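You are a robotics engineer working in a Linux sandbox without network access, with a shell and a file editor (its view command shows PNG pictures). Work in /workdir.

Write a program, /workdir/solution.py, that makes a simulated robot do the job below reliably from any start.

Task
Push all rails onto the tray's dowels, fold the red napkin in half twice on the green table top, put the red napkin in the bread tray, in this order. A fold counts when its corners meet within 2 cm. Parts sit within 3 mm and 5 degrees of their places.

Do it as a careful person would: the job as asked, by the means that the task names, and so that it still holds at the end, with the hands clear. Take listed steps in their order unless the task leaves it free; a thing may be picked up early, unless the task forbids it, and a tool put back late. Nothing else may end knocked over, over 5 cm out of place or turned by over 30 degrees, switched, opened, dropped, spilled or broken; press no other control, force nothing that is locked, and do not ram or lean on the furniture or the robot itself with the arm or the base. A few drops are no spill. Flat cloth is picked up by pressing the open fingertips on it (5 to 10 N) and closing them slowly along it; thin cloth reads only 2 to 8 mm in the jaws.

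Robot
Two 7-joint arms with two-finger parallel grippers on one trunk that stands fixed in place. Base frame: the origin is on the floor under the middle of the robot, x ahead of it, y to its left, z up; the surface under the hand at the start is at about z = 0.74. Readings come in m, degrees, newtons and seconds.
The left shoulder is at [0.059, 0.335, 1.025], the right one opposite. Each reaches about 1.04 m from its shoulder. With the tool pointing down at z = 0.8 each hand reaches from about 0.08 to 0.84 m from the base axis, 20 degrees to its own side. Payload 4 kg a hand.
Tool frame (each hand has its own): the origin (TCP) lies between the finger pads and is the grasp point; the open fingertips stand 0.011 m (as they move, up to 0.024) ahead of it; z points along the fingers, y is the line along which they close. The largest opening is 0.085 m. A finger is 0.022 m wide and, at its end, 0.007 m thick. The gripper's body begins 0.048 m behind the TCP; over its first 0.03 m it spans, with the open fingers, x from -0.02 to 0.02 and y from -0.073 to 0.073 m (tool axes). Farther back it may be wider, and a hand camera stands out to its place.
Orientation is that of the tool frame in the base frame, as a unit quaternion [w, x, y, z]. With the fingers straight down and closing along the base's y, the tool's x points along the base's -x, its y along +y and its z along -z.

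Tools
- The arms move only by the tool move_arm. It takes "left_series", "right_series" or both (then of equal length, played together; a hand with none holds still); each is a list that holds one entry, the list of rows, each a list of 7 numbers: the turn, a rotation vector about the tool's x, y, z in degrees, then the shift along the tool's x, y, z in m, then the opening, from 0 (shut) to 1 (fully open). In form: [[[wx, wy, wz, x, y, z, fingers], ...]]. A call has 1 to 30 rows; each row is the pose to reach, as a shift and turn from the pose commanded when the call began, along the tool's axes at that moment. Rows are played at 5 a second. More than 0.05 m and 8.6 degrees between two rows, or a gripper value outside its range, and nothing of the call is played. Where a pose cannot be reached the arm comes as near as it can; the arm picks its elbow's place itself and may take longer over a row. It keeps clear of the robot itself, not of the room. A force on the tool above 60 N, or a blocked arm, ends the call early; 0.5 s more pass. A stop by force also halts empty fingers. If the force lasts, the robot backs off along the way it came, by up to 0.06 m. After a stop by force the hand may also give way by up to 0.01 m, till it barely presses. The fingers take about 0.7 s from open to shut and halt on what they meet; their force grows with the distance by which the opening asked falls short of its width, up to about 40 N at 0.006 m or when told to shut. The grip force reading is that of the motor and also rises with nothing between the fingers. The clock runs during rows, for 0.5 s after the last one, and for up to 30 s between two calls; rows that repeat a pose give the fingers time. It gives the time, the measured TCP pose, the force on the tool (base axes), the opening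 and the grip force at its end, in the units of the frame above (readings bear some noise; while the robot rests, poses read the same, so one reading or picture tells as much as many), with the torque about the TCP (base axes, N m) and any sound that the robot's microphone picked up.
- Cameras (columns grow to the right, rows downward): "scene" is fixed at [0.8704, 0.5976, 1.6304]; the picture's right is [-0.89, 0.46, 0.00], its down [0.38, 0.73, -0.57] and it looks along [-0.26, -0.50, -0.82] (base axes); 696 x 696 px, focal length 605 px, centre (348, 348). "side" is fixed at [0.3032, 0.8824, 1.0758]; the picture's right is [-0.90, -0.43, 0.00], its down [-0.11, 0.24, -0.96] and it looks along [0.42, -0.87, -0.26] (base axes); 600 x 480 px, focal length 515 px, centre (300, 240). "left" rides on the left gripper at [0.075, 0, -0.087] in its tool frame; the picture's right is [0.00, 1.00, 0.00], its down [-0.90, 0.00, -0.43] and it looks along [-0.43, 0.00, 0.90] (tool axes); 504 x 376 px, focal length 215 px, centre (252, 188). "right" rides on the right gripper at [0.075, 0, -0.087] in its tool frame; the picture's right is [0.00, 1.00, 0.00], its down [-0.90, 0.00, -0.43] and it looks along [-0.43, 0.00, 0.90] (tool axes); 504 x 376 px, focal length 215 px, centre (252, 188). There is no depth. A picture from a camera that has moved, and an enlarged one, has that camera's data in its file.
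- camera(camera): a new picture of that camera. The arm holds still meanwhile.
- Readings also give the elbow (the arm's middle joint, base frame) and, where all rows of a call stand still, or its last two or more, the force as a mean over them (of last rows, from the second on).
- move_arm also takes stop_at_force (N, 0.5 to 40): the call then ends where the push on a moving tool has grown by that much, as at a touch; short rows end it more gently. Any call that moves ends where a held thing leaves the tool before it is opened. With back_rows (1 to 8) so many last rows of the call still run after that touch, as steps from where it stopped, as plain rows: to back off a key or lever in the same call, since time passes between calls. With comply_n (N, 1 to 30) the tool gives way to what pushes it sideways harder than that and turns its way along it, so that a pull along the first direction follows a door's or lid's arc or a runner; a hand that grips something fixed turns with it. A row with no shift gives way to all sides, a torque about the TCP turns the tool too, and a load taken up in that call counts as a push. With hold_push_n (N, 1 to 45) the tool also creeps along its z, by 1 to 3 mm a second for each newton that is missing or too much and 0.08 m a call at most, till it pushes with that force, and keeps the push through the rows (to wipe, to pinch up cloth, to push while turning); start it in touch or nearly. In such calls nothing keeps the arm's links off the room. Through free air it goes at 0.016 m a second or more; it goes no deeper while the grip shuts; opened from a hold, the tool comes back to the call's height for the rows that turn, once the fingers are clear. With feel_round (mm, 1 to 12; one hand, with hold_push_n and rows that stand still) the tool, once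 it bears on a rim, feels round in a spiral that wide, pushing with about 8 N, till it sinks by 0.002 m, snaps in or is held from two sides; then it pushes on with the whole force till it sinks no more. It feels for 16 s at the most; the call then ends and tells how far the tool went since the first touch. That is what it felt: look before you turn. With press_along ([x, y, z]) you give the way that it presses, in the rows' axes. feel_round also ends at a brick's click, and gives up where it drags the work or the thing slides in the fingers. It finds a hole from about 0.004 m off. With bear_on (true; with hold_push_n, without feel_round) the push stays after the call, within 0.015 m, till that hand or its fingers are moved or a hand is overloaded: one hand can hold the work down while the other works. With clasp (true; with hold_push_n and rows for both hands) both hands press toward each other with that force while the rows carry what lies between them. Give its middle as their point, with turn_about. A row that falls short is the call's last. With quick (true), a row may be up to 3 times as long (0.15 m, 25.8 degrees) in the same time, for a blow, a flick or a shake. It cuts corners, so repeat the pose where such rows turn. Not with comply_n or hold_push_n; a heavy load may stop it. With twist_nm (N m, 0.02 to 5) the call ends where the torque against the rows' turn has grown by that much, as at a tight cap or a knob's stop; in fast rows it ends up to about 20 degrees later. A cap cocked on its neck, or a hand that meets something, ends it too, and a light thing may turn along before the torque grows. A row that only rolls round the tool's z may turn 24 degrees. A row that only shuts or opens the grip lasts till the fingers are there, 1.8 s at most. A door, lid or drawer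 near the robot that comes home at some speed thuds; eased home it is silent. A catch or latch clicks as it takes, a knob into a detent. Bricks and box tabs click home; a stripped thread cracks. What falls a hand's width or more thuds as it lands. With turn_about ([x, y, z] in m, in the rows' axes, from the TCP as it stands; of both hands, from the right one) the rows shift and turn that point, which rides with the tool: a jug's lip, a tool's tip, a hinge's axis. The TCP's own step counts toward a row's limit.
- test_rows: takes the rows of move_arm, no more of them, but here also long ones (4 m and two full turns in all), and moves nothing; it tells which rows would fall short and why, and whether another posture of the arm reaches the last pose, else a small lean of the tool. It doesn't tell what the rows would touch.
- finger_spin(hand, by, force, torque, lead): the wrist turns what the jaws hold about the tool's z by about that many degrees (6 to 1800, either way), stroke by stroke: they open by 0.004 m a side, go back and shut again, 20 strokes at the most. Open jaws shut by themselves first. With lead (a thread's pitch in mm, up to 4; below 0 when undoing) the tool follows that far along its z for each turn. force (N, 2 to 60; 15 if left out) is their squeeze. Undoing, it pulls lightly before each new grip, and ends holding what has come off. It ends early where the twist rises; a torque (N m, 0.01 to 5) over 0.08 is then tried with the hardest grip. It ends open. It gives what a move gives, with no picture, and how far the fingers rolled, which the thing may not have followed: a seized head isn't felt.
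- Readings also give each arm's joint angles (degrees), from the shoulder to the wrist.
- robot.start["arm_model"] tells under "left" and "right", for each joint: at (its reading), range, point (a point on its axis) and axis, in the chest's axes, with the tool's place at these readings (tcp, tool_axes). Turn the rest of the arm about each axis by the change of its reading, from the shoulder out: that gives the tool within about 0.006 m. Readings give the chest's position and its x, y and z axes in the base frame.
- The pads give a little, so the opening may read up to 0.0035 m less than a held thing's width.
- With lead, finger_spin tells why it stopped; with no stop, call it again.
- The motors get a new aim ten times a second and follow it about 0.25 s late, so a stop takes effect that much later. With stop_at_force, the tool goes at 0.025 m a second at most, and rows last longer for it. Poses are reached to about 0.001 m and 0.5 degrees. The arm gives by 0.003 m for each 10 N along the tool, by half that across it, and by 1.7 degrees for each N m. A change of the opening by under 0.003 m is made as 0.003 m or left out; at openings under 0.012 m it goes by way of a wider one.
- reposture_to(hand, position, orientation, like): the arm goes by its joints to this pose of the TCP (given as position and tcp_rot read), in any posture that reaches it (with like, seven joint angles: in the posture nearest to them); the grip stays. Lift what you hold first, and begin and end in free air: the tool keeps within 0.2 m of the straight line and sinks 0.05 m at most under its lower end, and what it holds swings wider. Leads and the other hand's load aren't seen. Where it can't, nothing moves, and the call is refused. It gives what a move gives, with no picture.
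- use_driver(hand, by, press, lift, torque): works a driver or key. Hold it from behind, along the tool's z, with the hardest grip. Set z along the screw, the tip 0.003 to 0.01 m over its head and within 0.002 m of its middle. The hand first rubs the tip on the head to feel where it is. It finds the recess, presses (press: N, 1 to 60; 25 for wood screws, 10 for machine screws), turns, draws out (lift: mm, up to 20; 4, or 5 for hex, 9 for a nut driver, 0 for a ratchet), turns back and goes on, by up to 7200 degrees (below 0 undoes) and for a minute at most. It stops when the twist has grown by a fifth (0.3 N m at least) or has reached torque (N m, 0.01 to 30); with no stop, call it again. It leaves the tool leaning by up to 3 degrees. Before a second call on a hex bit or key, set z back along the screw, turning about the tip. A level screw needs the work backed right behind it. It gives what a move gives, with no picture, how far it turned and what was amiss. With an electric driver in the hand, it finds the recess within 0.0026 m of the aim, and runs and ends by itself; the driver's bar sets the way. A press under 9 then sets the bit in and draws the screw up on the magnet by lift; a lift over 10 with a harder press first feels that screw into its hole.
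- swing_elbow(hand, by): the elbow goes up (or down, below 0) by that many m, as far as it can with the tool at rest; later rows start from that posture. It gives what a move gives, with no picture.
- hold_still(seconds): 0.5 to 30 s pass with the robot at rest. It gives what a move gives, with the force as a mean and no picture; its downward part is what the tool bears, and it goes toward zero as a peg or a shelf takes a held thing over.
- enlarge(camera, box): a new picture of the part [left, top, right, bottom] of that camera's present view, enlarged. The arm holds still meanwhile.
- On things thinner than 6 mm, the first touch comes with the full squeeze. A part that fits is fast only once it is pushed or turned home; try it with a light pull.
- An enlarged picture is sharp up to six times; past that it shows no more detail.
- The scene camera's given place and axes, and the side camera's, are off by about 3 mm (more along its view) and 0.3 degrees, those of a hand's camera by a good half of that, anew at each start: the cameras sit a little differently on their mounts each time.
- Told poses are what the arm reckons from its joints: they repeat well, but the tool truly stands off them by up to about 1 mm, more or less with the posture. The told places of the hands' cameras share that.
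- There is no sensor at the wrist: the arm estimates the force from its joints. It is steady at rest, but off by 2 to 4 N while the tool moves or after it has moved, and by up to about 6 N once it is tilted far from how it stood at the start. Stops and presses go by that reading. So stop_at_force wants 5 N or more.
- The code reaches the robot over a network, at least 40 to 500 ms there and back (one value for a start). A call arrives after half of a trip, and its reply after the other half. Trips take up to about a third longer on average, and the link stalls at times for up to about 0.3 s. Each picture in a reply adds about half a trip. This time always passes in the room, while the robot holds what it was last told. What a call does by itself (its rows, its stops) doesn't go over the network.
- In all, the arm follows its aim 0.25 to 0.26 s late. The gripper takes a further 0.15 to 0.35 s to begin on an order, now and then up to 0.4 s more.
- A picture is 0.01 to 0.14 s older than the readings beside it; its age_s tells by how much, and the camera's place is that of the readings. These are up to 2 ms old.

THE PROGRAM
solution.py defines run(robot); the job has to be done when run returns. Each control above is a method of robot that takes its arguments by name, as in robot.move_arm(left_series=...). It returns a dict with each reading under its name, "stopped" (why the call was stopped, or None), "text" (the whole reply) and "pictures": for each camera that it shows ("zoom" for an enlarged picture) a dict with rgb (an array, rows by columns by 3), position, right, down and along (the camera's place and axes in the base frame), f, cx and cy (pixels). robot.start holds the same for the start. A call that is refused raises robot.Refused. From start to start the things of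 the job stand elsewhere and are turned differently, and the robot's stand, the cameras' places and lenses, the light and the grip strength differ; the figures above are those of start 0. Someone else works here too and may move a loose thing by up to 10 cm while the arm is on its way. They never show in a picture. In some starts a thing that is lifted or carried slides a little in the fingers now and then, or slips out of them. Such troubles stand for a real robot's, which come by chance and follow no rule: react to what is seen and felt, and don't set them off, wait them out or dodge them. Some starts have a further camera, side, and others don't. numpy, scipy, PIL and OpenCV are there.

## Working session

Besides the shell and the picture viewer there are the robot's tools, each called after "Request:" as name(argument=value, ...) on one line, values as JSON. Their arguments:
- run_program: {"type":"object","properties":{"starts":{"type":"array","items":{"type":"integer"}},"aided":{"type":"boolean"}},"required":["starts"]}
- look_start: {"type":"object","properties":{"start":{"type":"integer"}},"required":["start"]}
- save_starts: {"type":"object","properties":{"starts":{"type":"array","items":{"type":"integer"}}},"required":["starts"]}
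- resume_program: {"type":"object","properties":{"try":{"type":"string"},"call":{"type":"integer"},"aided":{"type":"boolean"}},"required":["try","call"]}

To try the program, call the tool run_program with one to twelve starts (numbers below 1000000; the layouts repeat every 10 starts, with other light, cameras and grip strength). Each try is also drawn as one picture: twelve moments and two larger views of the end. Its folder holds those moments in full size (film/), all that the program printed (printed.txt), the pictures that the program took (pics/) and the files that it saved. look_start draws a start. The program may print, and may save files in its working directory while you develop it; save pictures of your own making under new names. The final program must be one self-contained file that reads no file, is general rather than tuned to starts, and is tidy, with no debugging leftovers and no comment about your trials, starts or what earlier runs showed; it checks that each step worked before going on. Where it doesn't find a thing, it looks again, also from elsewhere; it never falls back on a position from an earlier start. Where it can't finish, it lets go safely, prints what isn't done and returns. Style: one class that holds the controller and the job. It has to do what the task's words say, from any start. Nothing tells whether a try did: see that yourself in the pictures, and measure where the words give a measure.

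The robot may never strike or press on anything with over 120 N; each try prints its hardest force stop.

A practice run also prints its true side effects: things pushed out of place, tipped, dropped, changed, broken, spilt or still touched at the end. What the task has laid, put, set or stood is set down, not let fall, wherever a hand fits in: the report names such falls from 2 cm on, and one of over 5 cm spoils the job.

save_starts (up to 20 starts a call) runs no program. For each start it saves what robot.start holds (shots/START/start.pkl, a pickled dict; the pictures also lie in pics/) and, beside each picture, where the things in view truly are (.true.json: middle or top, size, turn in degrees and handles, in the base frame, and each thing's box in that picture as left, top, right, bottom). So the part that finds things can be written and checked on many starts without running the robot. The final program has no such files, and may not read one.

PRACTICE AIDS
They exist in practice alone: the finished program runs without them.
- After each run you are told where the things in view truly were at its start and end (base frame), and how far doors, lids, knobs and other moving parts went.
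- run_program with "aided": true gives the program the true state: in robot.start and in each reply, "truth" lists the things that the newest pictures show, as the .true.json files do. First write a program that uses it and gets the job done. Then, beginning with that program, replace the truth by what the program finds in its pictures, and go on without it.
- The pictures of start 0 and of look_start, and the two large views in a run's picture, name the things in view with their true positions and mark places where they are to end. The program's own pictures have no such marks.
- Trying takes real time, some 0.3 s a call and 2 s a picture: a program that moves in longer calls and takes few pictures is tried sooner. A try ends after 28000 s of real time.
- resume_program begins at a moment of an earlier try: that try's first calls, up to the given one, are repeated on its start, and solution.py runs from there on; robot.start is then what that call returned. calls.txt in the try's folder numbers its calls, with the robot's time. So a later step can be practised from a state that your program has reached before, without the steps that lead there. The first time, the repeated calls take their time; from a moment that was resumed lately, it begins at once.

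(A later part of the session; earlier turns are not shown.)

```bash
cd /workdir && sed -n 420,500p src/e_cloth.py; cat src/z_run.py; cat dev/trace.py dev/full.py dev/cloth.py; cat tools/log.sh tools/naps.py tools/dev.sh tools/build.sh
```

```text
        self.carry(hem, [(0.08, 0.21, 15)], step=0.035)
        for _ in range(3):
            frame = self.compartment()
            self.carry(frame, [(0.062, 0.2, 15)], step=0.04, settle=1)
            view = self.look("right")
            if not self.track_tray([view], 0.02):
                self.find_tray([view, self.look("scene")])
            if np.linalg.norm(self.compartment().p - frame.p) < 0.01:
                return self.lay_packet(self.compartment())
        raise Setback("the tray cannot be made out")

    def let_go_of_napkin(self):
        """Lay down cloth that is still held, and open and raise the hands."""
        self.aim = {hand: self.pose(hand) for hand in HANDS}
        self.hold = {hand: grip for hand, grip in self.hold.items() if self.gap(hand) >= EMPTY}
        if self.hold and min(self.aim[hand].p[2] for hand in self.hold) > self.table_z + 0.08:
            for hand in set(HANDS) - set(self.hold):
                self.travel({hand: self.lookout(hand)})
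            if self.folds == 2:
                self.lay_packet(shifted(self.bench, 0.13))
            else:
                self.lay_out()
        self.hold = {}
        paths = {hand: [Way(p + 0.003 * UP, opening=max(self.opening[hand], 0.4)),
                        Way(p + 0.003 * UP - R[:, 2] * [0.056, 0.056, 0.016])]
                 for hand, (p, R) in self.aim.items() if p[2] < self.table_z + 0.08}
        if paths:
            self.play(paths, step=0.015, rows=3)

    def work_hem(self, view, ends, attempt):
        """Bring a hem over the table's edge, or, once it is there, fold or carry the napkin by it.

        Corners that stand out over the edge droop and look short; there the outline counts.
        """
        outline = hem_between(*ends)
        heading = heading_of(outline.R[:, 0])
        ends = np.array([[*self.fit_corner(view, end, heading - 45 * side, 0.012).p[:2], self.table_z]
                         for end, side in zip(ends, (1, -1))])
        hem, width = hem_between(*ends), np.linalg.norm(ends[0] - ends[1])
        inside = (ends - self.bench.p) @ self.bench.R[:, 0]
        if inside.max() < 0.002 or self.folds == 1:
            hem = shifted(outline, 0.0015, outline.R[:, 1] @ (hem.p - outline.p))
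        (x, y, _), R = compose(inverse(self.bench), hem)
        askew, overhang = abs(heading_of(R[:, 0])), OVERHANG[self.folds] - 0.003 * (attempt % 2)
        if (inside.max() < 0.002 and abs(x + overhang - 0.001) < 0.005 and abs(y) < 0.02
                and width / 2 * np.radians(askew) < 0.008):
            (self.fold if self.folds < 2 else self.put_in_tray)(hem, width)
        elif inside.min() > 0 and askew < 15:
            self.drag(hem, -overhang)
        else:
            self.drag(hem, 0.035)
            if inside.max() < 0.002:
                raise Setback("the hem did not stand out evenly")

    def fold_and_place_napkin(self):
        """Look at the napkin and do what its state calls for, until it lies folded in the tray."""
        failures = 0
        for _ in range(45):
            try:
                self.let_go_of_napkin()
                if self.bench is None:
                    self.view_tray()
                    self.measure_bench()
                view = self.view_napkin()
                if self.folds == 2 and self.lies_in_tray(view):
                    return
                if (self.cover & footprint(self.tray, *TRAY_SIZE[:2])).any():
                    self.folds, self.draped = None, True
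                elif self.folds is None or self.next_hem(self.folds) is None:
                    self.folds = 0 if self.lies_open(view) else None
                if self.folds is not None:
                    self.work_hem(view, self.next_hem(self.folds), failures)
                elif self.draped or not self.drape(view):
                    self.spread(view, failures)
                    failures = 0
            except Setback as setback:
                print("Once more:", setback)
                failures += 1
        raise Setback("the napkin does not lie folded in the tray")

    # ------------------------------------------------------------------ the job

    def confirm_rails(self):
        self.check_slots(self.view_tray())
        if len(self.seated) < len(SLOTS):
            raise Setback("a rail is no longer seen on its dowels")

    def clear_hands(self):
        """Set down what is held, and raise the open hands."""
        for step in (self.let_go if self.bench is None else self.let_go_of_napkin,
                     lambda: self.play({hand: [self.rise(hand, 0.2), Way(opening=1.0)] for hand in HANDS})):
            try:
                step()
            except Setback as setback:
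                print("While letting go:", setback)

    def run(self):
        steps = [("pushing the rails onto the dowels", self.build_tray),
                 ("folding the napkin and putting it in the tray", self.fold_and_place_napkin),
                 ("the last check of the rails", self.confirm_rails)]
        try:
            while steps:
                steps[0][1]()
                del steps[0]
            print("The rails are on their dowels, and the folded napkin lies in the tray.")
        except Setback as setback:
            print("Stopped, since %s. Not done: %s." % (setback, "; ".join(name for name, _ in steps)))
        finally:
            self.clear_hands()


def run(robot):
    Job(robot).run()


# ======================= development tracing (not part of the final file)
import time as _time, functools as _ft, traceback as _tb
np.set_printoptions(precision=4, suppress=True, linewidth=220)
import sys as _sys, builtins as _bi
_log = open("log.txt", "w")
_count = [0, 14]
def print(*a, **k):
    _bi.print(*a, file=_log, flush=True)
    if a and isinstance(a[0], str) and a[0][:1].isupper():
        _count[0] += a[0].startswith("Once more")
        if _count[0] <= 5 or not a[0].startswith("Once more"): _bi.print(str(" ".join(map(str, a))).replace("; the commanded pose is now the measured one", "")[:130])
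        if _count[0] > _count[1] and a[0].startswith("Once more"): raise RuntimeError("too many setbacks")
class _Spy:
    def __init__(s, r):
        s.job = None; s._r = r; s.start = r.start; s.Refused = r.Refused; s.n = 0; s.t = r.start.get("time", 0); s.truth = r.start.get("truth"); s.last = r.start
    def __getattr__(s, name):
        f = getattr(s._r, name)
        def g(**k):
            if s.job is not None: _states[s.n] = _snap(s.job)
            s.n += 1
            out = f(**k)
            s.t = out.get("time", s.t)
            if out.get("truth") is not None: s.truth = out["truth"]
            if name == "move_arm":
                s.last = out
                extra = [l for l in out["text"].split("\n") if l and not l.startswith(("stop", "time", "left_", "right_", "chest", "left joints", "right joints"))]
                if out["stopped"] or extra: print("      [%d] %s %s" % (s.n, (out["stopped"] or "").split("; the commanded")[0].replace("stopped in ", "").replace("the force on the tool changed by as much as was asked", "touch")[:110], str(extra)[:260] if extra else ""))
            return out
        return g
def _fmt(x):
    if isinstance(x, Pose):
        e = Rotation.from_matrix(x.R).as_euler("ZYX", degrees=True)
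        return "P(%s|%s)" % (np.round(x.p, 4), np.round(e, 1))
    if isinstance(x, dict): return "view" if "rgb" in x else "{%s}" % ", ".join("%s: %s" % (k, _fmt(v)) for k, v in x.items())
    if isinstance(x, (list, tuple)): return "(" + ", ".join(_fmt(i) for i in x[:8]) + ")"
    if isinstance(x, np.ndarray): return str(np.round(x, 4)) if x.size < 13 else "arr%s" % (x.shape,)
    if isinstance(x, float): return "%.4f" % x
    return str(x)
_depth = [0]
_left = dict(spread=5, drag=12, fold=5, put_in_tray=3)
def _wrap(name):
    f = getattr(Job, name)
    @_ft.wraps(f)
    def g(self, *a, **k):
        pad = "  " * _depth[0]
        _left[name] = _left.get(name, 999) - 1
        if _left[name] < 0: raise RuntimeError("dev limit on " + name)
        if name in _ENTER: print("%s> %s %s  [call %d t=%.0f]" % (pad, name, _fmt(a)[:200], self.robot.n, self.robot.t))
        _depth[0] += 1; t0 = _time.process_time()
        try:
            r = f(self, *a, **k)
        except Setback as e:
            print("%s! %s: %s [call %d]" % (pad, name, e, self.robot.n)); raise
        finally:
            _depth[0] -= 1
        if r is not None or name not in _ENTER: print("%s< %s = %s [call %d cpu %.1f]" % (pad, name, _fmt(r)[:600], self.robot.n, _time.process_time() - t0))
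        if name in _AFTER: _AFTER[name](self, pad, r, *a)
        return r
    setattr(Job, name, g)
def _true(self, name):
    return [t for t in (self.robot.truth or []) if name in t["name"] and "centre" in t]
def _tray(self, pad, r, *a):
    t = _true(self, "bread tray")
    if t and self.tray is not None: print(pad, "  tray", _fmt(self.tray), "err mm", np.round((self.tray.p - t[0]["centre"])[:2] * 1000, 1), "true yaw", t[0]["yaw"], "tilt", t[0]["tilt"], "table_z %.4f" % self.table_z)
def _rails(self, pad, r, *a):
    print(pad, "  true:", [(t["name"][0], t["centre"], t["yaw"], t["tilt"]) for t in _true(self, "rail")])
def _push(self, pad, r, goal):
    print(pad, '  off goal mm', np.round((self.pose('right').p - goal.p) * 1000, 1), self.now['right_ft_force'])
_ENTER = set("measure_tray slide_tray draw_tray_near put_tray_back pick_rail lay_rail fetch_rail seat_rail rescue_rail hand_over push_rail draw_off_dowel".split())
_AFTER = dict(find_tray=_tray, track_tray=_tray, measure_tray=_tray, find_rails=_rails, check_slots=lambda self, pad, r, *a: (print(pad, '  seated', self.seated), _rails(self, pad, r)), push_rail=_push, rescue_rail=_rails)
def _napkin(self, pad, r=None, *a):
    if self.robot.truth is None: return
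    t = [t for t in self.robot.truth if "own_corners" in t]
    if t:
        c = np.array(t[0]["own_corners"]); d = np.linalg.norm(c[:, None] - c, axis=-1) * 1000
        print(pad, "  napkin", str(np.round(c * 1000).astype(int).tolist()).replace(" ", ""), "open", t[0]["lies_open"], "pairs", np.sort(d[np.triu_indices(4, 1)]).astype(int))
def _viewed(self, pad, r, *a):
    sides = np.sort(cv2.minAreaRect(np.float32(self.grid[self.cover][:, :2]))[1])
    print(pad, "  sides", sides, "fill %.2f" % (self.cover.sum() * CELL ** 2 / sides.prod()), "folds", self.folds); _napkin(self, pad)
def _gaps(self, pad, r, *a): print(pad, "  gaps", [self.gap(h) for h in HANDS], _fmt(self.hold))
_ENTER |= set("spread drape hang pinch lay_out drag scoop fold put_in_tray lay_packet".split())
_AFTER.update(view_napkin=_viewed, scoop=_gaps, pinch=_gaps, measure_bench=lambda self, pad, r: print(pad, "  bench", _fmt(self.bench)),
              lies_open=lambda *a: None, own_corners=lambda *a: None, lies_in_tray=lambda *a: None)
_fit = Job.fit_corner
def _fit_corner(self, view, point, inward, search):
    r = _fit(self, view, point, inward, search)
    if search > 0.02: print("      lower corner", _fmt(r)); _napkin(self, "    ")
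    return r
Job.fit_corner = _fit_corner
for _n in sorted(_ENTER | set(_AFTER) | set("calibrate fit_body find_hole rail_in_hand free_place".split())):
    if hasattr(Job, _n): _wrap(_n)
import pickle as _pk, zlib as _zl, base64 as _b64
_states = {}
def _snap(job):
    return _zl.compress(_pk.dumps({k: _plain(v) for k, v in vars(job).items() if k not in ("robot", "now", "grid")}), 1)
def _plain(v):
    if isinstance(v, tuple): return ("#", type(v).__name__, [_plain(i) for i in v])
    if isinstance(v, list): return [_plain(i) for i in v]
    if isinstance(v, dict): return {k: _plain(i) for k, i in v.items()}
    return v
def _rich(v):
    if isinstance(v, tuple): return tuple(map(_rich, v[2])) if v[1] == "tuple" else globals()[v[1]](*map(_rich, v[2]))
    if isinstance(v, list): return [_rich(i) for i in v]
    if isinstance(v, dict): return {k: _rich(i) for k, i in v.items()}
    return v
_RESUME = None
def _P(p, e): return Pose(np.array(p, float), Rotation.from_euler("ZYX", e, degrees=True).as_matrix())
def run(robot):
    job = Job(_Spy(robot)); job.robot.job = job
    if _RESUME:
        job.robot.n = _RESUME[0]
        vars(job).update(_rich(_pk.loads(_zl.decompress(_b64.b64decode(_RESUME[1])))))
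    try:
        _main(job)
    except Exception:
        print("Crash", _tb.format_exc()[-140:]); _tb.print_exc(file=_log)
    _states[job.robot.n] = _snap(job); _pk.dump(_states, open("state.pkl", "wb"))
    print("END call", job.robot.n, "t", job.robot.t)
def _main(job):
    job.run()
_AFTER["calibrate"] = lambda self, pad, r, hand: print(pad, "mount", hand, self.mount[hand].p * 1000, self.calibrated)
_carry = Job.carry
def _carry2(self, frame, places, **k):
    _carry(self, frame, places, **k)
    if self.folds is not None and places[-1][1] < 0.05: print("      carried", places[-1], "gaps", [self.gap(h) for h in HANDS])
Job.carry = _carry2
_left.update(spread=7, drag=14, fold=6, put_in_tray=3)
def _pic(job):
    if "side" in job.robot.start["pictures"] or _SIDE:
        try:
            c = job.robot._side = getattr(job.robot, "_side_view", None) or job.robot.camera(camera="side")["pictures"]["side"]
            job.robot._side_view = c
            u = project({k: np.asarray(v) if k != "rgb" else v for k, v in c.items()}, np.array([0.58, 0.0, 0.8]))
            h = c["f"] * 0.22 / np.linalg.norm(np.array(c["position"]) - [0.58, 0, 0.8])
            job.robot.enlarge(camera="side", box=[int(max(0, u[0] - h)), int(max(0, u[1] - 0.75 * h)), int(min(599, u[0] + h)), int(min(479, u[1] + 0.75 * h))])
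        except job.robot.Refused as e: print("no side", e)
_SIDE = True
_Spy._side_view = None
_carry = Job.carry
def _carry2(self, frame, places, **k):
    _carry(self, frame, places, **k); print("      carried", places[-1], "gaps", [self.gap(h) for h in HANDS], [self.now[h + "_ft_force"] for h in HANDS])
    if self.folds is not None and places[-1][1] < 0.05: _pic(self); _napkin(self, "    ")
Job.carry = _carry2
def _main(job):
    _count[1] = 4
    job.folds = _FOLDS if "_FOLDS" in globals() else job.folds
    job.fold_and_place_napkin()
#!/bin/bash
# tools/log.sh RUN [N]: the cloth part of a log
grep -v "fit_body\|find_hole\|track_tray\|  tray P\|touch $" /workdir/runs/$1*/log.txt | tail -${2:-70} | cut -c1-${3:-210}
"""tools/naps.py RUN [first] [count]: top views at each view_napkin, with the true corners"""
import sys,re,ast; sys.path.insert(0,'/workdir/tools')
from show import *
run=os.path.basename(glob.glob(f'/workdir/runs/{sys.argv[1]}*')[0]); a=int(sys.argv[2]) if len(sys.argv)>2 else 0; n=int(sys.argv[3]) if len(sys.argv)>3 else 12
L=open(f'/workdir/runs/{run}/log.txt').read().split('\n'); ims=[];lab=[]
for i,l in enumerate(L):
    m=re.match(r' *< view_napkin.*call (\d+)',l)
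    if m: 
        t=re.search(r'napkin (\[\[.*\]\])',L[i+2]); ims.append((int(m[1]),np.array(ast.literal_eval(t[1]))/1000 if t else []))
out=[]
for call,t in ims[a:a+n]:
    v=viz.load(pic(run,call)); x0,y0=0.46,v['position'][1]-0.22
    im=np.ascontiguousarray(viz.gain(viz.top(v,0.742,x0,x0+0.46,y0,y0+0.44,0.00125)))
    for p in t: cv2.circle(im,(int((p[1]-y0)*800),int((p[0]-x0)*800)),4,(255,255,0),1)
    out.append(im[::-1,::-1]); lab.append(call)
viz.sheet(out,'/tmp/m.png',min(len(out),5),None,lab)
#!/bin/bash
# tools/dev.sh devfile [RUN CALL]: dev build, optionally with the Job's state at that call of that run
cd /workdir; cat dev/trace.py $1 > /tmp/d.py
if [ -n "$2" ]; then python3 -c "
import pickle,base64
s=pickle.load(open('runs/$2/state.pkl','rb'))
print('_RESUME = (%d, %r)' % ($3, base64.b64encode(s[$3])))" >> /tmp/d.py; fi
tools/build.sh /tmp/d.py
#!/bin/bash
cd /workdir; cat src/[a-z]_*.py $1 > ${2:-solution.py}; python3 -m py_compile ${2:-solution.py}
```

```bash
cd /workdir && tools/log.sh 064_start64 200 200; ls runs/064_start64 runs/064_start64/pics | head -120
```

```text
  < push_rail = True [call 43 cpu 0.0]
     off goal mm [-0.1 -0.6  0.2] [1.0, 0.6, -0.5]
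< check_slots = None [call 47 cpu 0.0]
   seated ['far']
   true: [('s', [0.753, -0.565, 0.767], -93.0, 1), ('s', [0.811, 0.026, 0.755], 6.0, 0), ('s', [0.693, 0.123, 0.755], -167.0, 0), ('l', [0.71, 0.189, 0.755], 0.0, 0), ('l', [0.777, 0.321, 0.755], 2.0,
< find_rails = () [call 47 cpu 0.4]
   true: [('s', [0.753, -0.565, 0.767], -93.0, 1), ('s', [0.811, 0.026, 0.755], 6.0, 0), ('s', [0.693, 0.123, 0.755], -167.0, 0), ('l', [0.71, 0.189, 0.755], 0.0, 0), ('l', [0.777, 0.321, 0.755], 2.0,
> draw_tray_near (divider)  [call 47 t=75]
> fetch_rail (short, 0)  [call 47 t=75]
  < find_rails = ((long, P([0.711 0.19  0.755]|[0. 0. 0.]), True), (long, P([0.7767 0.3236 0.755 ]|[2. 0. 0.]), True), (short, P([0.8095 0.0284 0.755 ]|[6. 0. 0.]), True), (short, P([0.6926 0.1264 0.7
     true: [('s', [0.753, -0.565, 0.767], -93.0, 1), ('s', [0.811, 0.026, 0.755], 6.0, 0), ('s', [0.693, 0.123, 0.755], -167.0, 0), ('l', [0.71, 0.189, 0.755], 0.0, 0), ('l', [0.777, 0.321, 0.755], 2.
  > pick_rail (right, (short, P([0.6926 0.1264 0.755 ]|[12.  0.  0.]), True))  [call 51 t=79]
  < pick_rail = P([-0.0075  0.0001  0.0131]|[  0.  -30.  179.8]) [call 56 cpu 0.1]
< fetch_rail = P([-0.0075  0.0001  0.0131]|[  0.  -30.  179.8]) [call 56 cpu 1.6]
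> seat_rail (divider, P([-0.0075  0.0001  0.0131]|[  0.  -30.  179.8]))  [call 56 t=92]
  < rail_in_hand = (P([-0.0075  0.      0.0131]|[ -0.1 -30.  179.8]), [248.6406 173.4281], view) [call 57 cpu 0.1]
  < rail_in_hand = (P([-0.0075  0.      0.0131]|[ -0.1 -30.  179.8]), [249.8479 173.7173], view) [call 59 cpu 0.1]
  > push_rail (P([ 0.6826 -0.5603  0.7821]|[ -93.2  -30.  -179.7]))  [call 64 t=105]
  < push_rail = True [call 66 cpu 0.0]
     off goal mm [ 0.2  0.2 -1. ] [1.2, -0.3, 1.4]
< check_slots = None [call 70 cpu 0.0]
   seated ['far', 'divider']
   true: [('s', [0.753, -0.565, 0.767], -93.0, 1), ('s', [0.811, 0.026, 0.755], 6.0, 0), ('s', [0.682, -0.562, 0.767], 87.0, 1), ('l', [0.71, 0.189, 0.755], 0.0, 0), ('l', [0.777, 0.321, 0.755], 2.0, 
< find_rails = () [call 70 cpu 0.5]
   true: [('s', [0.753, -0.565, 0.767], -93.0, 1), ('s', [0.811, 0.026, 0.755], 6.0, 0), ('s', [0.682, -0.562, 0.767], 87.0, 1), ('l', [0.71, 0.189, 0.755], 0.0, 0), ('l', [0.777, 0.321, 0.755], 2.0, 
> put_tray_back ()  [call 70 t=116]
  > slide_tray ([0.116  0.0344 0.    ])  [call 70 t=116]
> draw_tray_near (near)  [call 79 t=134]
> fetch_rail (short, 0)  [call 79 t=134]
  < find_rails = ((long, P([0.711 0.191 0.755]|[0. 0. 0.]), True), (long, P([0.7758 0.3234 0.755 ]|[2. 0. 0.]), True), (short, P([0.8108 0.0278 0.755 ]|[6. 0. 0.]), True)) [call 83 cpu 1.5]
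     true: [('s', [0.868, -0.527, 0.767], -92.0, 0), ('s', [0.811, 0.026, 0.755], 6.0, 0), ('s', [0.798, -0.524, 0.767], 88.0, 0), ('l', [0.71, 0.189, 0.755], 0.0, 0), ('l', [0.777, 0.321, 0.755], 2.0
  > pick_rail (right, (short, P([0.8108 0.0278 0.755 ]|[6. 0. 0.]), True))  [call 83 t=138]
  < pick_rail = P([-0.0093  0.      0.0142]|[  0.  -30.  179.9]) [call 88 cpu 0.1]
< fetch_rail = P([-0.0093  0.      0.0142]|[  0.  -30.  179.9]) [call 88 cpu 1.8]
> seat_rail (near, P([-0.0093  0.      0.0142]|[  0.  -30.  179.9]))  [call 88 t=151]
  < rail_in_hand = (P([-0.0085  0.0002  0.0146]|[  -0.2  -30.  -180. ]), [249.2188 177.2022], view) [call 89 cpu 0.1]
  < rail_in_hand = (P([-0.0085  0.0002  0.0146]|[  -0.2  -30.  -180. ]), [249.924  177.2218], view) [call 91 cpu 0.0]
  > push_rail (P([ 0.5575 -0.5131  0.7839]|[ -92.3  -30.  -179.9]))  [call 96 t=163]
  < push_rail = True [call 98 cpu 0.0]
     off goal mm [0.1 0.2 0. ] [2.0, -0.1, 1.7]
< check_slots = None [call 104 cpu 0.1]
   seated ['far', 'divider', 'near']
   true: [('s', [0.868, -0.527, 0.767], -92.0, 0), ('s', [0.557, -0.514, 0.767], -92.0, 0), ('s', [0.798, -0.524, 0.767], 87.0, 0), ('l', [0.71, 0.189, 0.755], 0.0, 0), ('l', [0.777, 0.321, 0.755], 2.
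< find_rails = () [call 104 cpu 0.5]
   true: [('s', [0.868, -0.527, 0.767], -92.0, 0), ('s', [0.557, -0.514, 0.767], -92.0, 0), ('s', [0.798, -0.524, 0.767], 87.0, 0), ('l', [0.71, 0.189, 0.755], 0.0, 0), ('l', [0.777, 0.321, 0.755], 2.
> put_tray_back ()  [call 104 t=174]
> draw_tray_near (right)  [call 104 t=174]
> fetch_rail (long, 0)  [call 104 t=174]
  < find_rails = ((long, P([0.711 0.191 0.755]|[0. 0. 0.]), True), (long, P([0.7758 0.3234 0.755 ]|[2. 0. 0.]), True)) [call 108 cpu 1.5]
     true: [('s', [0.868, -0.527, 0.767], -92.0, 0), ('s', [0.557, -0.514, 0.767], -92.0, 0), ('s', [0.798, -0.524, 0.767], 87.0, 0), ('l', [0.71, 0.189, 0.755], 0.0, 0), ('l', [0.777, 0.321, 0.755], 
  < free_place = P([0.71  0.05  0.755]|[0. 0. 0.]) [call 108 cpu 0.3]
  > pick_rail (left, (long, P([0.711 0.191 0.755]|[0. 0. 0.]), True))  [call 108 t=180]
  < pick_rail = P([-0.0195  0.      0.0076]|[  0.  -30.3 179.9]) [call 113 cpu 0.1]
  > lay_rail (left, P([-0.0195  0.      0.0076]|[  0.  -30.3 179.9]), P([0.71  0.05  0.755]|[0. 0. 0.]))  [call 113 t=192]
  > pick_rail (right, (long, P([0.71  0.05  0.755]|[0. 0. 0.]), True))  [call 117 t=199]
  < pick_rail = P([-0.0203  0.0002  0.0098]|[  0.  -30.3 179.5]) [call 122 cpu 0.1]
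< fetch_rail = P([-0.0203  0.0002  0.0098]|[  0.  -30.3 179.5]) [call 122 cpu 2.2]
> seat_rail (right, P([-0.0203  0.0002  0.0098]|[  0.  -30.3 179.5]))  [call 122 t=209]
  < rail_in_hand = (P([-0.0206  0.0003  0.0096]|[ -0.2 -30.3 179.6]), [248.2461 107.4507], view) [call 123 cpu 0.1]
  < rail_in_hand = (P([-0.0206  0.0003  0.0096]|[ -0.2 -30.3 179.6]), [248.4677 107.535 ], view) [call 125 cpu 0.1]
  > push_rail (P([ 0.7199 -0.6466  0.7857]|[  -2.7  -30.3 -179.4]))  [call 131 t=222]
  < push_rail = True [call 134 cpu 0.0]
     off goal mm [-0.2  0.1 -0.3] [1.1, -3.2, 4.1]
< check_slots = None [call 138 cpu 0.1]
   seated ['far', 'divider', 'near', 'right']
   true: [('s', [0.868, -0.527, 0.767], -92.0, 0), ('s', [0.557, -0.514, 0.767], -92.0, 0), ('s', [0.798, -0.524, 0.767], 87.0, 0), ('l', [0.708, -0.646, 0.767], -2.0, 0), ('l', [0.777, 0.321, 0.755],
< find_rails = () [call 138 cpu 0.4]
   true: [('s', [0.868, -0.527, 0.767], -92.0, 0), ('s', [0.557, -0.514, 0.767], -92.0, 0), ('s', [0.798, -0.524, 0.767], 87.0, 0), ('l', [0.708, -0.646, 0.767], -2.0, 0), ('l', [0.777, 0.321, 0.755],
> put_tray_back ()  [call 138 t=238]
> draw_tray_near (left)  [call 138 t=238]
> fetch_rail (long, 0)  [call 138 t=238]
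  < find_rails = ((long, P([0.7771 0.3234 0.755 ]|[2. 0. 0.]), True)) [call 142 cpu 1.3]
     true: [('s', [0.868, -0.527, 0.767], -92.0, 0), ('s', [0.557, -0.514, 0.767], -92.0, 0), ('s', [0.798, -0.524, 0.767], 87.0, 0), ('l', [0.708, -0.646, 0.767], -2.0, 0), ('l', [0.777, 0.321, 0.755
  < free_place = P([0.71  0.05  0.755]|[0. 0. 0.]) [call 142 cpu 0.3]
  > pick_rail (left, (long, P([0.7771 0.3234 0.755 ]|[2. 0. 0.]), True))  [call 142 t=242]
  < pick_rail = P([-0.0184 -0.      0.0086]|[   0.   -29.8 -179.9]) [call 147 cpu 0.1]
  > lay_rail (left, P([-0.0184 -0.      0.0086]|[   0.   -29.8 -179.9]), P([0.71  0.05  0.755]|[0. 0. 0.]))  [call 147 t=256]
  > pick_rail (right, (long, P([0.71  0.05  0.755]|[0. 0. 0.]), True))  [call 151 t=264]
  < pick_rail = P([-0.02    0.      0.0067]|[  0.  -30.  179.9]) [call 156 cpu 0.1]
< fetch_rail = P([-0.02    0.      0.0067]|[  0.  -30.  179.9]) [call 156 cpu 1.9]
> seat_rail (left, P([-0.02    0.      0.0067]|[  0.  -30.  179.9]))  [call 156 t=274]
  < rail_in_hand = (P([-0.0215  0.0003  0.0058]|[  -0.5  -30.  -179.8]), [247.8177 108.3283], view) [call 157 cpu 0.1]
  < rail_in_hand = (P([-0.0215  0.0003  0.0058]|[  -0.5  -30.  -179.8]), [248.2006 108.4757], view) [call 159 cpu 0.0]
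  > push_rail (P([ 0.7326 -0.3952  0.7828]|[  -2.6  -30.  -179.9]))  [call 165 t=286]
      [167] row 3 (right hand): it sank and bears again, or is held from two sides ['the right tool went since the first touch: [-0.0004, 0.0003, -0.0231]']
  < push_rail = True [call 167 cpu 0.0]
     off goal mm [-0.3  0.6 -0.3] [1.2, -1.0, -1.2]
< check_slots = None [call 171 cpu 0.1]
   seated ['far', 'divider', 'near', 'right', 'left']
   true: [('s', [0.868, -0.527, 0.767], -92.0, 0), ('s', [0.557, -0.514, 0.767], -92.0, 0), ('s', [0.798, -0.524, 0.767], 87.0, 0), ('l', [0.708, -0.646, 0.767], -2.0, 0), ('l', [0.718, -0.394, 0.767]
> put_tray_back ()  [call 171 t=297]
< measure_bench = None [call 175 cpu 0.0]
   bench P([0.4996 0.     0.74  ]|[-0.2  0.   0. ])
< view_napkin = view [call 181 cpu 0.4]
   sides [0.212 0.234] fill 0.75 folds None
   napkin [[674,-182,741],[724,-252,760],[641,-310,741],[537,-122,742]] open 0.36 pairs [ 88 103 132 149 214 228]
< lies_open = False [call 181 cpu 0.0]
> drape (view)  [call 181 t=310]
  < own_corners = (([ 0.538 -0.123  0.742], -62.0375, 0.8541, 0.86058706)) [call 181 cpu 0.2]
< drape = False [call 181 cpu 0.2]
> spread (view, 0)  [call 181 t=310]
  < own_corners = (([ 0.538 -0.123  0.742], -62.0375, 0.8541, 0.86058706)) [call 181 cpu 0.2]
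  > pinch ({left: ([ 0.538 -0.123  0.742], -62.0375, 0.8541, 0.86058706), right: ([ 0.594 -0.332  0.74 ], 76.30222, 0.0000, 0.0000)})  [call 181 t=310]
     gaps [0.002, 0.0048] {left: P([0. 0. 0.]|[ 135.4    7.1 -172.9]), right: P([0. 0. 0.]|[-135.4    7.1  172.9])}
  > hang ()  [call 190 t=340]
  > lay_out ()  [call 194 t=348]
< view_napkin = view [call 201 cpu 0.1]
   sides [0.2582 0.2746] fill 0.90 folds None
   napkin [[604,106,741],[665,-84,741],[809,-89,752],[849,120,749]] open 0.61 pairs [144 199 212 245 274 283]
< lies_open = False [call 201 cpu 0.0]
> drape (view)  [call 201 t=368]
  < own_corners = (([0.605 0.107 0.742], -40.5920, 0.8785, 0.86879337)) [call 201 cpu 0.2]
< drape = True [call 207 cpu 0.3]
< view_napkin = view [call 209 cpu 0.1]
   sides [0.2791 0.2954] fill 0.88 folds None
   napkin [[576,177,741],[556,-104,741],[747,-83,743],[822,150,751]] open 0.69 pairs [192 244 247 281 311 367]
< lies_open = False [call 209 cpu 0.0]
> spread (view, 0)  [call 209 t=392]
  < own_corners = (([0.575 0.177 0.742], -44.3048, 0.9214, 0.86993265), ([ 0.561 -0.101  0.742], 35.8768, 0.9069, 0.8674911)) [call 209 cpu 0.1]
  > pinch ({left: ([0.575 0.177 0.742], -44.3048, 0.9214, 0.86993265), right: ([ 0.561 -0.101  0.742], 35.8768, 0.9069, 0.8674911)})  [call 209 t=392]
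     gaps [0.002, 0.002] {left: P([0. 0. 0.]|[ 135.4    7.1 -172.9]), right: P([0. 0. 0.]|[-135.4    7.1  172.9])}
  > hang ()  [call 218 t=417]
  > lay_out ()  [call 222 t=425]
< view_napkin = view [call 228 cpu 0.1]
   sides [0.27  0.316] fill 0.97 folds None
   napkin [[840,154,749],[827,-158,754],[614,-172,741],[621,151,741]] open 0.78 pairs [213 219 312 323 371 396]
  < own_corners = (([ 0.62  -0.17   0.742], 49.2106, 0.8879, 0.85858816), ([0.624 0.15  0.742], -55.2200, 0.9079, 0.82148075)) [call 228 cpu 0.2]
< lies_open = True [call 228 cpu 0.2]
> drag (P([ 0.622 -0.01   0.74 ]|[-0.7  0.   0. ]), -0.0160)  [call 228 t=443]
< view_napkin = view [call 235 cpu 0.1]
   sides [0.266 0.318] fill 0.95 folds 0
   napkin [[702,164,749],[691,-148,754],[489,-162,723],[485,160,731]] open 0.78 pairs [204 217 312 322 371 390]
> fold (P([ 0.4855 -0.0015  0.74  ]|[0. 0. 0.]), 0.3171)  [call 235 t=460]
  > scoop (P([ 0.4855 -0.0015  0.74  ]|[0. 0. 0.]), 0.3171, {left: 0.1345, right: -0.1345}, -0.0000)  [call 235 t=460]
      carried (0.0, 0.04, 45) gaps [0.0017, 0.0067]
     gaps [0.0017, 0.0067] {left: P([0.0176 0.1345 0.    ]|[  89.8    0.  -180. ]), right: P([ 0.0165 -0.1346  0.    ]|[ -90.2    0.  -180. ])}
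      lower corner ([0.5662 0.1703 0.742 ], -51.2378, 0.8238, 0.8365206)
       napkin [[566,174,747],[553,-150,743],[703,-154,916],[709,157,915]] open 0.51 pairs [221 229 311 324 384 393]
      lower corner ([ 0.5509 -0.1448  0.742 ], 34.7622, 0.8203, 0.8298656)
       napkin [[566,174,747],[553,-150,743],[703,-154,916],[709,158,915]] open 0.51 pairs [221 229 312 324 385 393]
      lower corner ([0.5643 0.1701 0.742 ], -45.7830, 0.9338, 0.8288745)
       napkin [[565,174,747],[553,-150,743],[615,-144,855],[635,167,856]] open 0.5 pairs [128 129 311 324 339 346]
      lower corner ([ 0.5529 -0.1476  0.742 ], 40.2170, 0.9525, 0.9214739)
       napkin [[565,174,747],[553,-150,743],[615,-143,855],[635,168,856]] open 0.5 pairs [128 129 311 324 338 347]
      carried (0.004, 0.016, 45) gaps [0.0017, 0.0073]
  < view_napkin = view [call 255 cpu 0.1]
     sides [0.1609 0.3282] fill 0.95 folds 0
     napkin [[564,174,746],[553,-150,741],[549,-146,745],[563,173,747]] open 0.5 pairs [  1   6 319 320 323 324]
< view_napkin = view [call 257 cpu 0.1]
   sides [0.161  0.3282] fill 0.95 folds 1
   napkin [[564,174,746],[553,-150,741],[549,-146,745],[563,173,747]] open 0.5 pairs [  1   6 319 320 323 324]
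> drag (P([ 0.6296 -0.1539  0.74  ]|[88.  0.  0.]), 0.0350)  [call 257 t=504]
< view_napkin = view [call 264 cpu 0.1]
   sides [0.1592 0.3253] fill 0.97 folds 1
   napkin [[858,82,745],[535,70,741],[537,72,743],[857,81,746]] open 0.5 pairs [  1   3 320 321 322 323]
> drag (P([ 0.5389 -0.0056  0.74  ]|[2. 0. 0.]), -0.0180)  [call 264 t=523]
< view_napkin = view [call 270 cpu 0.1]
   sides [0.16   0.3284] fill 0.95 folds 1
   napkin [[809,67,745],[487,79,736],[488,81,738],[808,66,746]] open 0.5 pairs [  1   3 320 321 321 322]
> fold (P([0.4816 0.0032 0.74  ]|[-1.7  0.   0. ]), 0.1544)  [call 270 t=535]
  > scoop (P([0.4816 0.0032 0.74  ]|[-1.7  0.   0. ]), 0.1544, {left: 0.0532, right: -0.0532}, 17)  [call 270 t=535]
      carried (0.0, 0.04, 45) gaps [0.002, 0.002]
     gaps [0.002, 0.002] {left: P([0.0196 0.0537 0.    ]|[ 91.5  17.  180. ]), right: P([ 0.0224 -0.0526  0.    ]|[ -88.5   17.  -180. ])}
      lower corner ([0.5709 0.0849 0.742 ], -55.2378, 0.7844, 0.6336289)
       napkin [[570,82,741],[712,71,906],[712,74,907],[572,85,741]] open 0.26 pairs [  3   3 216 217 217 218]
      lower corner ([ 0.5592 -0.0724  0.742 ], 34.7622, 0.8853, 0.28996298)
       napkin [[570,82,741],[712,71,906],[712,74,907],[572,85,741]] open 0.26 pairs [  3   3 216 217 217 218]
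      lower corner ([0.5713 0.0847 0.742 ], -51.2309, 0.9193, 0.508984)
       napkin [[570,82,741],[646,73,848],[646,75,849],[572,85,741]] open 0.26 pairs [  2   3 130 131 131 132]
      lower corner ([ 0.5594 -0.0737  0.742 ], 38.7691, 0.9942, 0.35087156)
       napkin [[570,82,741],[646,73,848],[646,75,849],[572,85,741]] open 0.26 pairs [  2   3 130 131 131 132]
      carried (0.004, 0.019, 45) gaps [0.002, 0.002]
  < view_napkin = view [call 290 cpu 0.1]
     sides [0.1622 0.1655] fill 0.97 folds 1
     napkin [[571,83,741],[568,75,746],[567,77,746],[573,85,741]] open 0.27 pairs [ 2  2  8  9 11 12]
< view_napkin = view [call 292 cpu 0.1]
   sides [0.162  0.1653] fill 0.97 folds 2
   napkin [[571,83,741],[568,75,746],[567,77,746],[573,85,741]] open 0.27 pairs [ 2  2  8  9 11 12]
< lies_in_tray = False [call 292 cpu 0.0]
> drag (P([0.5645 0.0015 0.74  ]|[-3.3  0.   0. ]), -0.0200)  [call 292 t=580]
< view_napkin = view [call 298 cpu 0.1]
   sides [0.162 0.166] fill 0.98 folds 2
   napkin [[482,82,736],[478,74,740],[477,75,740],[484,84,736]] open 0.26 pairs [ 1  2  9  9 12 12]
< lies_in_tray = False [call 298 cpu 0.0]
> put_in_tray (P([0.4795 0.0005 0.74  ]|[-0.  0.  0.]), 0.1650)  [call 298 t=592]
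  > scoop (P([0.4795 0.0005 0.74  ]|[-0.  0.  0.]), 0.1650, {right: 0.0000}, 0)  [call 298 t=592]
      carried (0.0, 0.04, 45) gaps [0.0848, 0.0028]
     gaps [0.0848, 0.0028] {right: P([ 0.0231 -0.0001  0.    ]|[ -90.2    0.  -180. ])}
  > lay_packet (P([ 0.6786 -0.5191  0.752 ]|[-2.1  0.   0. ]))  [call 307 t=611]
      carried (-0.048, 0.025, 0) gaps [0.0848, 0.0028]
      carried (-0.073, 0.018, 32) gaps [0.0848, 0.0028]
< view_napkin = view [call 313 cpu 0.1]
   sides [0.1696 0.1705] fill 0.97 folds 2
   napkin [[606,-435,753],[603,-442,758],[604,-441,759],[638,-489,753]] open 0.26 pairs [ 1  8  9 58 59 62]
< lies_in_tray = True [call 313 cpu 0.1]
< check_slots = None [call 315 cpu 0.1]
   seated ['far', 'divider', 'near', 'right', 'left']
   true: [('s', [0.868, -0.527, 0.767], -92.0, 0), ('s', [0.557, -0.514, 0.767], -92.0, 0), ('s', [0.798, -0.524, 0.767], 87.0, 0), ('l', [0.708, -0.646, 0.767], -2.0, 0), ('l', [0.718, -0.394, 0.767]
The rails are on their dowels, and the folded napkin lies in the tray.
END call 316 t 630.0
runs/064_start64:
calls.txt
film
film.png
log.txt
pics
printed.txt
solution.py
state.pkl

runs/064_start64/pics:
000_left.json
000_left.png
000_right.json
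000_right.png
000_scene.json
000_scene.png
000_side.json
000_side.png
004_zoom.json
004_zoom.png
005_zoom.json
005_zoom.png
006_left.json
006_left.png
007_right.json
007_right.png
008_scene.json
008_scene.png
010_right.json
010_right.png
013_right.json
013_right.png
015_right.json
015_right.png
016_zoom.json
016_zoom.png
017_zoom.json
017_zoom.png
020_right.json
020_right.png
029_right.json
029_right.png
032_left.json
032_left.png
033_right.json
033_right.png
034_scene.json
034_scene.png
036_right.json
036_right.png
041_zoom.json
041_zoom.png
044_zoom.json
044_zoom.png
045_right.json
045_right.png
058_right.json
058_right.png
060_left.json
060_left.png
061_right.json
061_right.png
063_scene.json
063_scene.png
066_right.json
066_right.png
071_zoom.json
071_zoom.png
074_zoom.json
074_zoom.png
075_right.json
075_right.png
087_right.json
087_right.png
090_right.json
090_right.png
098_right.json
098_right.png
101_left.json
101_left.png
102_right.json
102_right.png
103_scene.json
103_scene.png
105_right.json
105_right.png
110_zoom.json
110_zoom.png
112_zoom.json
112_zoom.png
114_right.json
114_right.png
125_right.json
125_right.png
126_zoom.json
126_zoom.png
128_zoom.json
128_zoom.png
130_left.json
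130_left.png
131_right.json
131_right.png
132_scene.json
132_scene.png
134_left.json
134_left.png
145_right.json
145_right.png
149_zoom.json
149_zoom.png
152_zoom.json
152_zoom.png
153_right.json
153_right.png
166_right.json
166_right.png
168_left.json
168_left.png
169_right.json
```

```bash
cd /workdir && ls runs/064_start64/pics | tail -24; tail -30 runs/064_start64/calls.txt | cut -c1-200; cat tools/last.py tools/zooms.py dev/k1.py; cat tools/show.py
```

```text
316_right.json
316_right.png
326_left.json
326_left.png
327_right.json
327_right.png
329_left.json
329_left.png
330_right.json
330_right.png
334_right.json
334_right.png
336_right.json
336_right.png
343_right.json
343_right.png
345_right.json
345_right.png
352_right.json
352_right.png
359_right.json
359_right.png
361_right.json
361_right.png
287 569.5 s move_arm
288 573.3 s move_arm
289 578.4 s move_arm
290 578.7 s camera
291 580.4 s move_arm
292 580.7 s camera
293 583.4 s move_arm
294 586.0 s move_arm
295 588.7 s move_arm
296 589.9 s move_arm
297 592.1 s move_arm
298 592.5 s camera
299 596.8 s move_arm
300 597.2 s camera
301 598.8 s move_arm
302 601.2 s move_arm
303 603.5 s move_arm
304 604.8 s move_arm
305 607.0 s move_arm
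306 611.0 s move_arm
307 611.4 s camera
308 613.3 s move_arm
309 616.9 s move_arm
310 619.2 s move_arm
311 622.2 s move_arm
312 625.9 s move_arm
313 626.2 s camera
314 628.0 s move_arm
315 628.4 s camera
316 630.0 s move_arm
import sys,re; sys.path.insert(0,'/workdir/tools')
from viz import *
d=glob.glob(f'/workdir/runs/{sys.argv[1]}*')[0]; pat=sys.argv[2]; n=int(sys.argv[3]); cols=int(sys.argv[4]); w=int(sys.argv[5])
fs=[f for f in sorted(glob.glob(d+'/pics/*.png')) if re.search(pat,f.split('/')[-1])][-n:]
def fit(im):
    h=int(im.shape[1]*0.75); a=max(0,(im.shape[0]-h)//2+(40 if im.shape[0]==im.shape[1] else 0)); return im[a:a+h]
sheet([gain(fit(load(f)['rgb'])) for f in fs],'/tmp/m.png',cols,w,[f.split('/')[-1][:-4] for f in fs])
import sys,glob,cv2,numpy as np
rows=[]
for run in sys.argv[1:]:
    fs=sorted(glob.glob(f'/workdir/runs/{run}*/pics/*zoom*.png'))[-6:]
    ims=[cv2.resize(cv2.imread(f),(480,480)) for f in fs]
    ims=[np.clip(i*(150/max(np.percentile(i,90),1)),0,255).astype(np.uint8) for i in ims]
    rows+= [np.hstack(ims[:3]),np.hstack(ims[3:])]
cv2.imwrite('/tmp/m.png',np.vstack(rows))
_carry = Job.carry
_SEE = []
def _carry2(self, frame, places, **k):
    _carry(self, frame, places, **k)
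    if _SEE: _zoom(self)
Job.carry = _carry2
def _zoom(self):
    cam = self.robot.camera(camera="scene")["pictures"]["scene"]
    v = {k: np.asarray(cam[k], float) for k in ("position", "right", "down", "along")}; v.update(f=cam["f"], cx=cam["cx"], cy=cam["cy"])
    u = project(v, self.compartment().p + [0, 0, 0.07])
    self.robot.enlarge(camera="scene", box=[int(u[0] - 70), int(u[1] - 70), int(u[0] + 70), int(u[1] + 70)])
    _napkin(self, "   zoom")
_Y = -0.009
_PATH = [(0.062, 0.15, 15), (0.017, 0.11, 12), (-0.022, 0.064, 0), (-0.048, 0.025, 0), (-0.073, 0.018, 32)]
def _main(job):
    self = job
    hem, width = _P([0.4781, 0.0006, 0.74], [-0.7, 0, 0]), 0.1603
    self.scoop(hem, width, {"right": _Y}, 0)
    self.carry(hem, [(0.08, 0.21, 15)], step=0.035)
    frame = self.compartment()
    self.carry(frame, [(0.062, 0.2, 15)], step=0.04, settle=1)
    view = self.look("right"); self.track_tray([view], 0.02)
    frame = self.compartment(); _SEE.append(1)
    for place in _PATH:
        self.carry(frame, [place], step=0.02)
    self.release(frame, [(*_PATH[-1], 0.25)] * 3 + [(-0.11, 0.078, 32)], step=0.015)
    _zoom(self)
    job.view_napkin()
import sys; sys.path[:0]=['/workdir/tools','/tmp']
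import viz, pickle, numpy as np, glob, os
from sol import *
class _R: pass
def job(start=0):
    r=_R(); r.start=pickle.load(open(f'/workdir/shots/{start}/start.pkl','rb')); return Job(r)
def masks(v):
    return np.dstack([v['napkin']*255+v['rail']*110+v['tray']*230,v['green']*140+v['tray']*200,v['rail']*255]).astype(np.uint8)
def views(j,run,names):
    d=glob.glob(f'/workdir/runs/{run}*')[0]+'/pics/'
    out=[]
    for n in names:
        f=glob.glob(d+n+'*.png')[0]; cam=os.path.basename(f)[4:-4]
        out.append(j.classify('right' if cam=='zoom' else cam,viz.load(f)))
    return out
import sol, zlib, re
_src=open('/workdir/dev/trace.py').read(); exec(_src[_src.index('def _rich'):_src.index('_RESUME = None')], vars(sol))
def at(run,call):
    """Job with the state after `call` calls of a run (offline)."""
    j=job(0); vars(j).update(sol._rich(pickle.loads(zlib.decompress(pickle.load(open(f'/workdir/runs/{run}/state.pkl','rb'))[call])))); return j
_M=np.array([[0,1,0],[-.9023,0,-.431],[-.431,0,.9023]]).T
def pic(run,call):
    """file of the picture taken by call number `call` (1-based as in log.txt)"""
    d=f'/workdir/runs/{run}'; L=[l.split() for l in open(d+'/calls.txt') if l[0].isdigit()]
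    fs=[f for f in sorted(glob.glob(d+'/pics/*.png')) if not os.path.basename(f).startswith('000')]
    k=[int(l[0]) for l in L if l[-1] in ('camera','enlarge')]
    return fs[k.index(call)-len(k)]
def see(run,call,cam=None):
    """(job, view) for the picture of that call, with the calibrated camera place"""
    j=at(run,call-1); f=pic(run,call); c=viz.load(f); cam=cam or os.path.basename(f)[4:-4].replace('zoom','right')
    class R:
        def camera(s,camera): return {"pictures":{camera:c}}
    j.robot=R()
    if cam in HANDS:
        Rt=np.stack([c['right'],c['down'],c['along']],1)@_M.T; q=Rotation.from_matrix(Rt).as_quat()
        j.now=dict(j.now); j.now.update({cam+'_position':c['position']-Rt@[.075,0,-.087],cam+'_tcp_rot':[q[3],*q[:3]],cam+'_finger_gap':j.opening[cam]*JAW})
    return j,j.look(cam)
def draw(j,v,pose,boxes,z=2):
    im=cv2.resize(viz.gain(v['rgb']),None,fx=z,fy=z); P=lambda u: tuple(np.round(u*z+(z-1)/2).astype(int).tolist())
    for b in boxes:
        pts,nrm,off,_=j.edge_offsets(v,pose,b,0.003)
        for u in project(v,pose.p+j.outline(v,pose,b)[0]@pose.R.T): cv2.circle(im,P(u),1,(255,255,0),-1)
        for u in project(v,pose.p+pts@pose.R.T)+nrm*off[:,None]: cv2.circle(im,P(u),1,(255,0,255),-1)
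    return im
```

```bash
cd /workdir && python3 tools/last.py 064_start64 'right' 6 3 640 && ls runs/064_start64/film
```

```text
00_0s.png
01_34s.png
02_57s.png
03_86s.png
04_128s.png
05_176s.png
06_215s.png
07_292s.png
08_383s.png
09_502s.png
10_560s.png
11_630s.png
```

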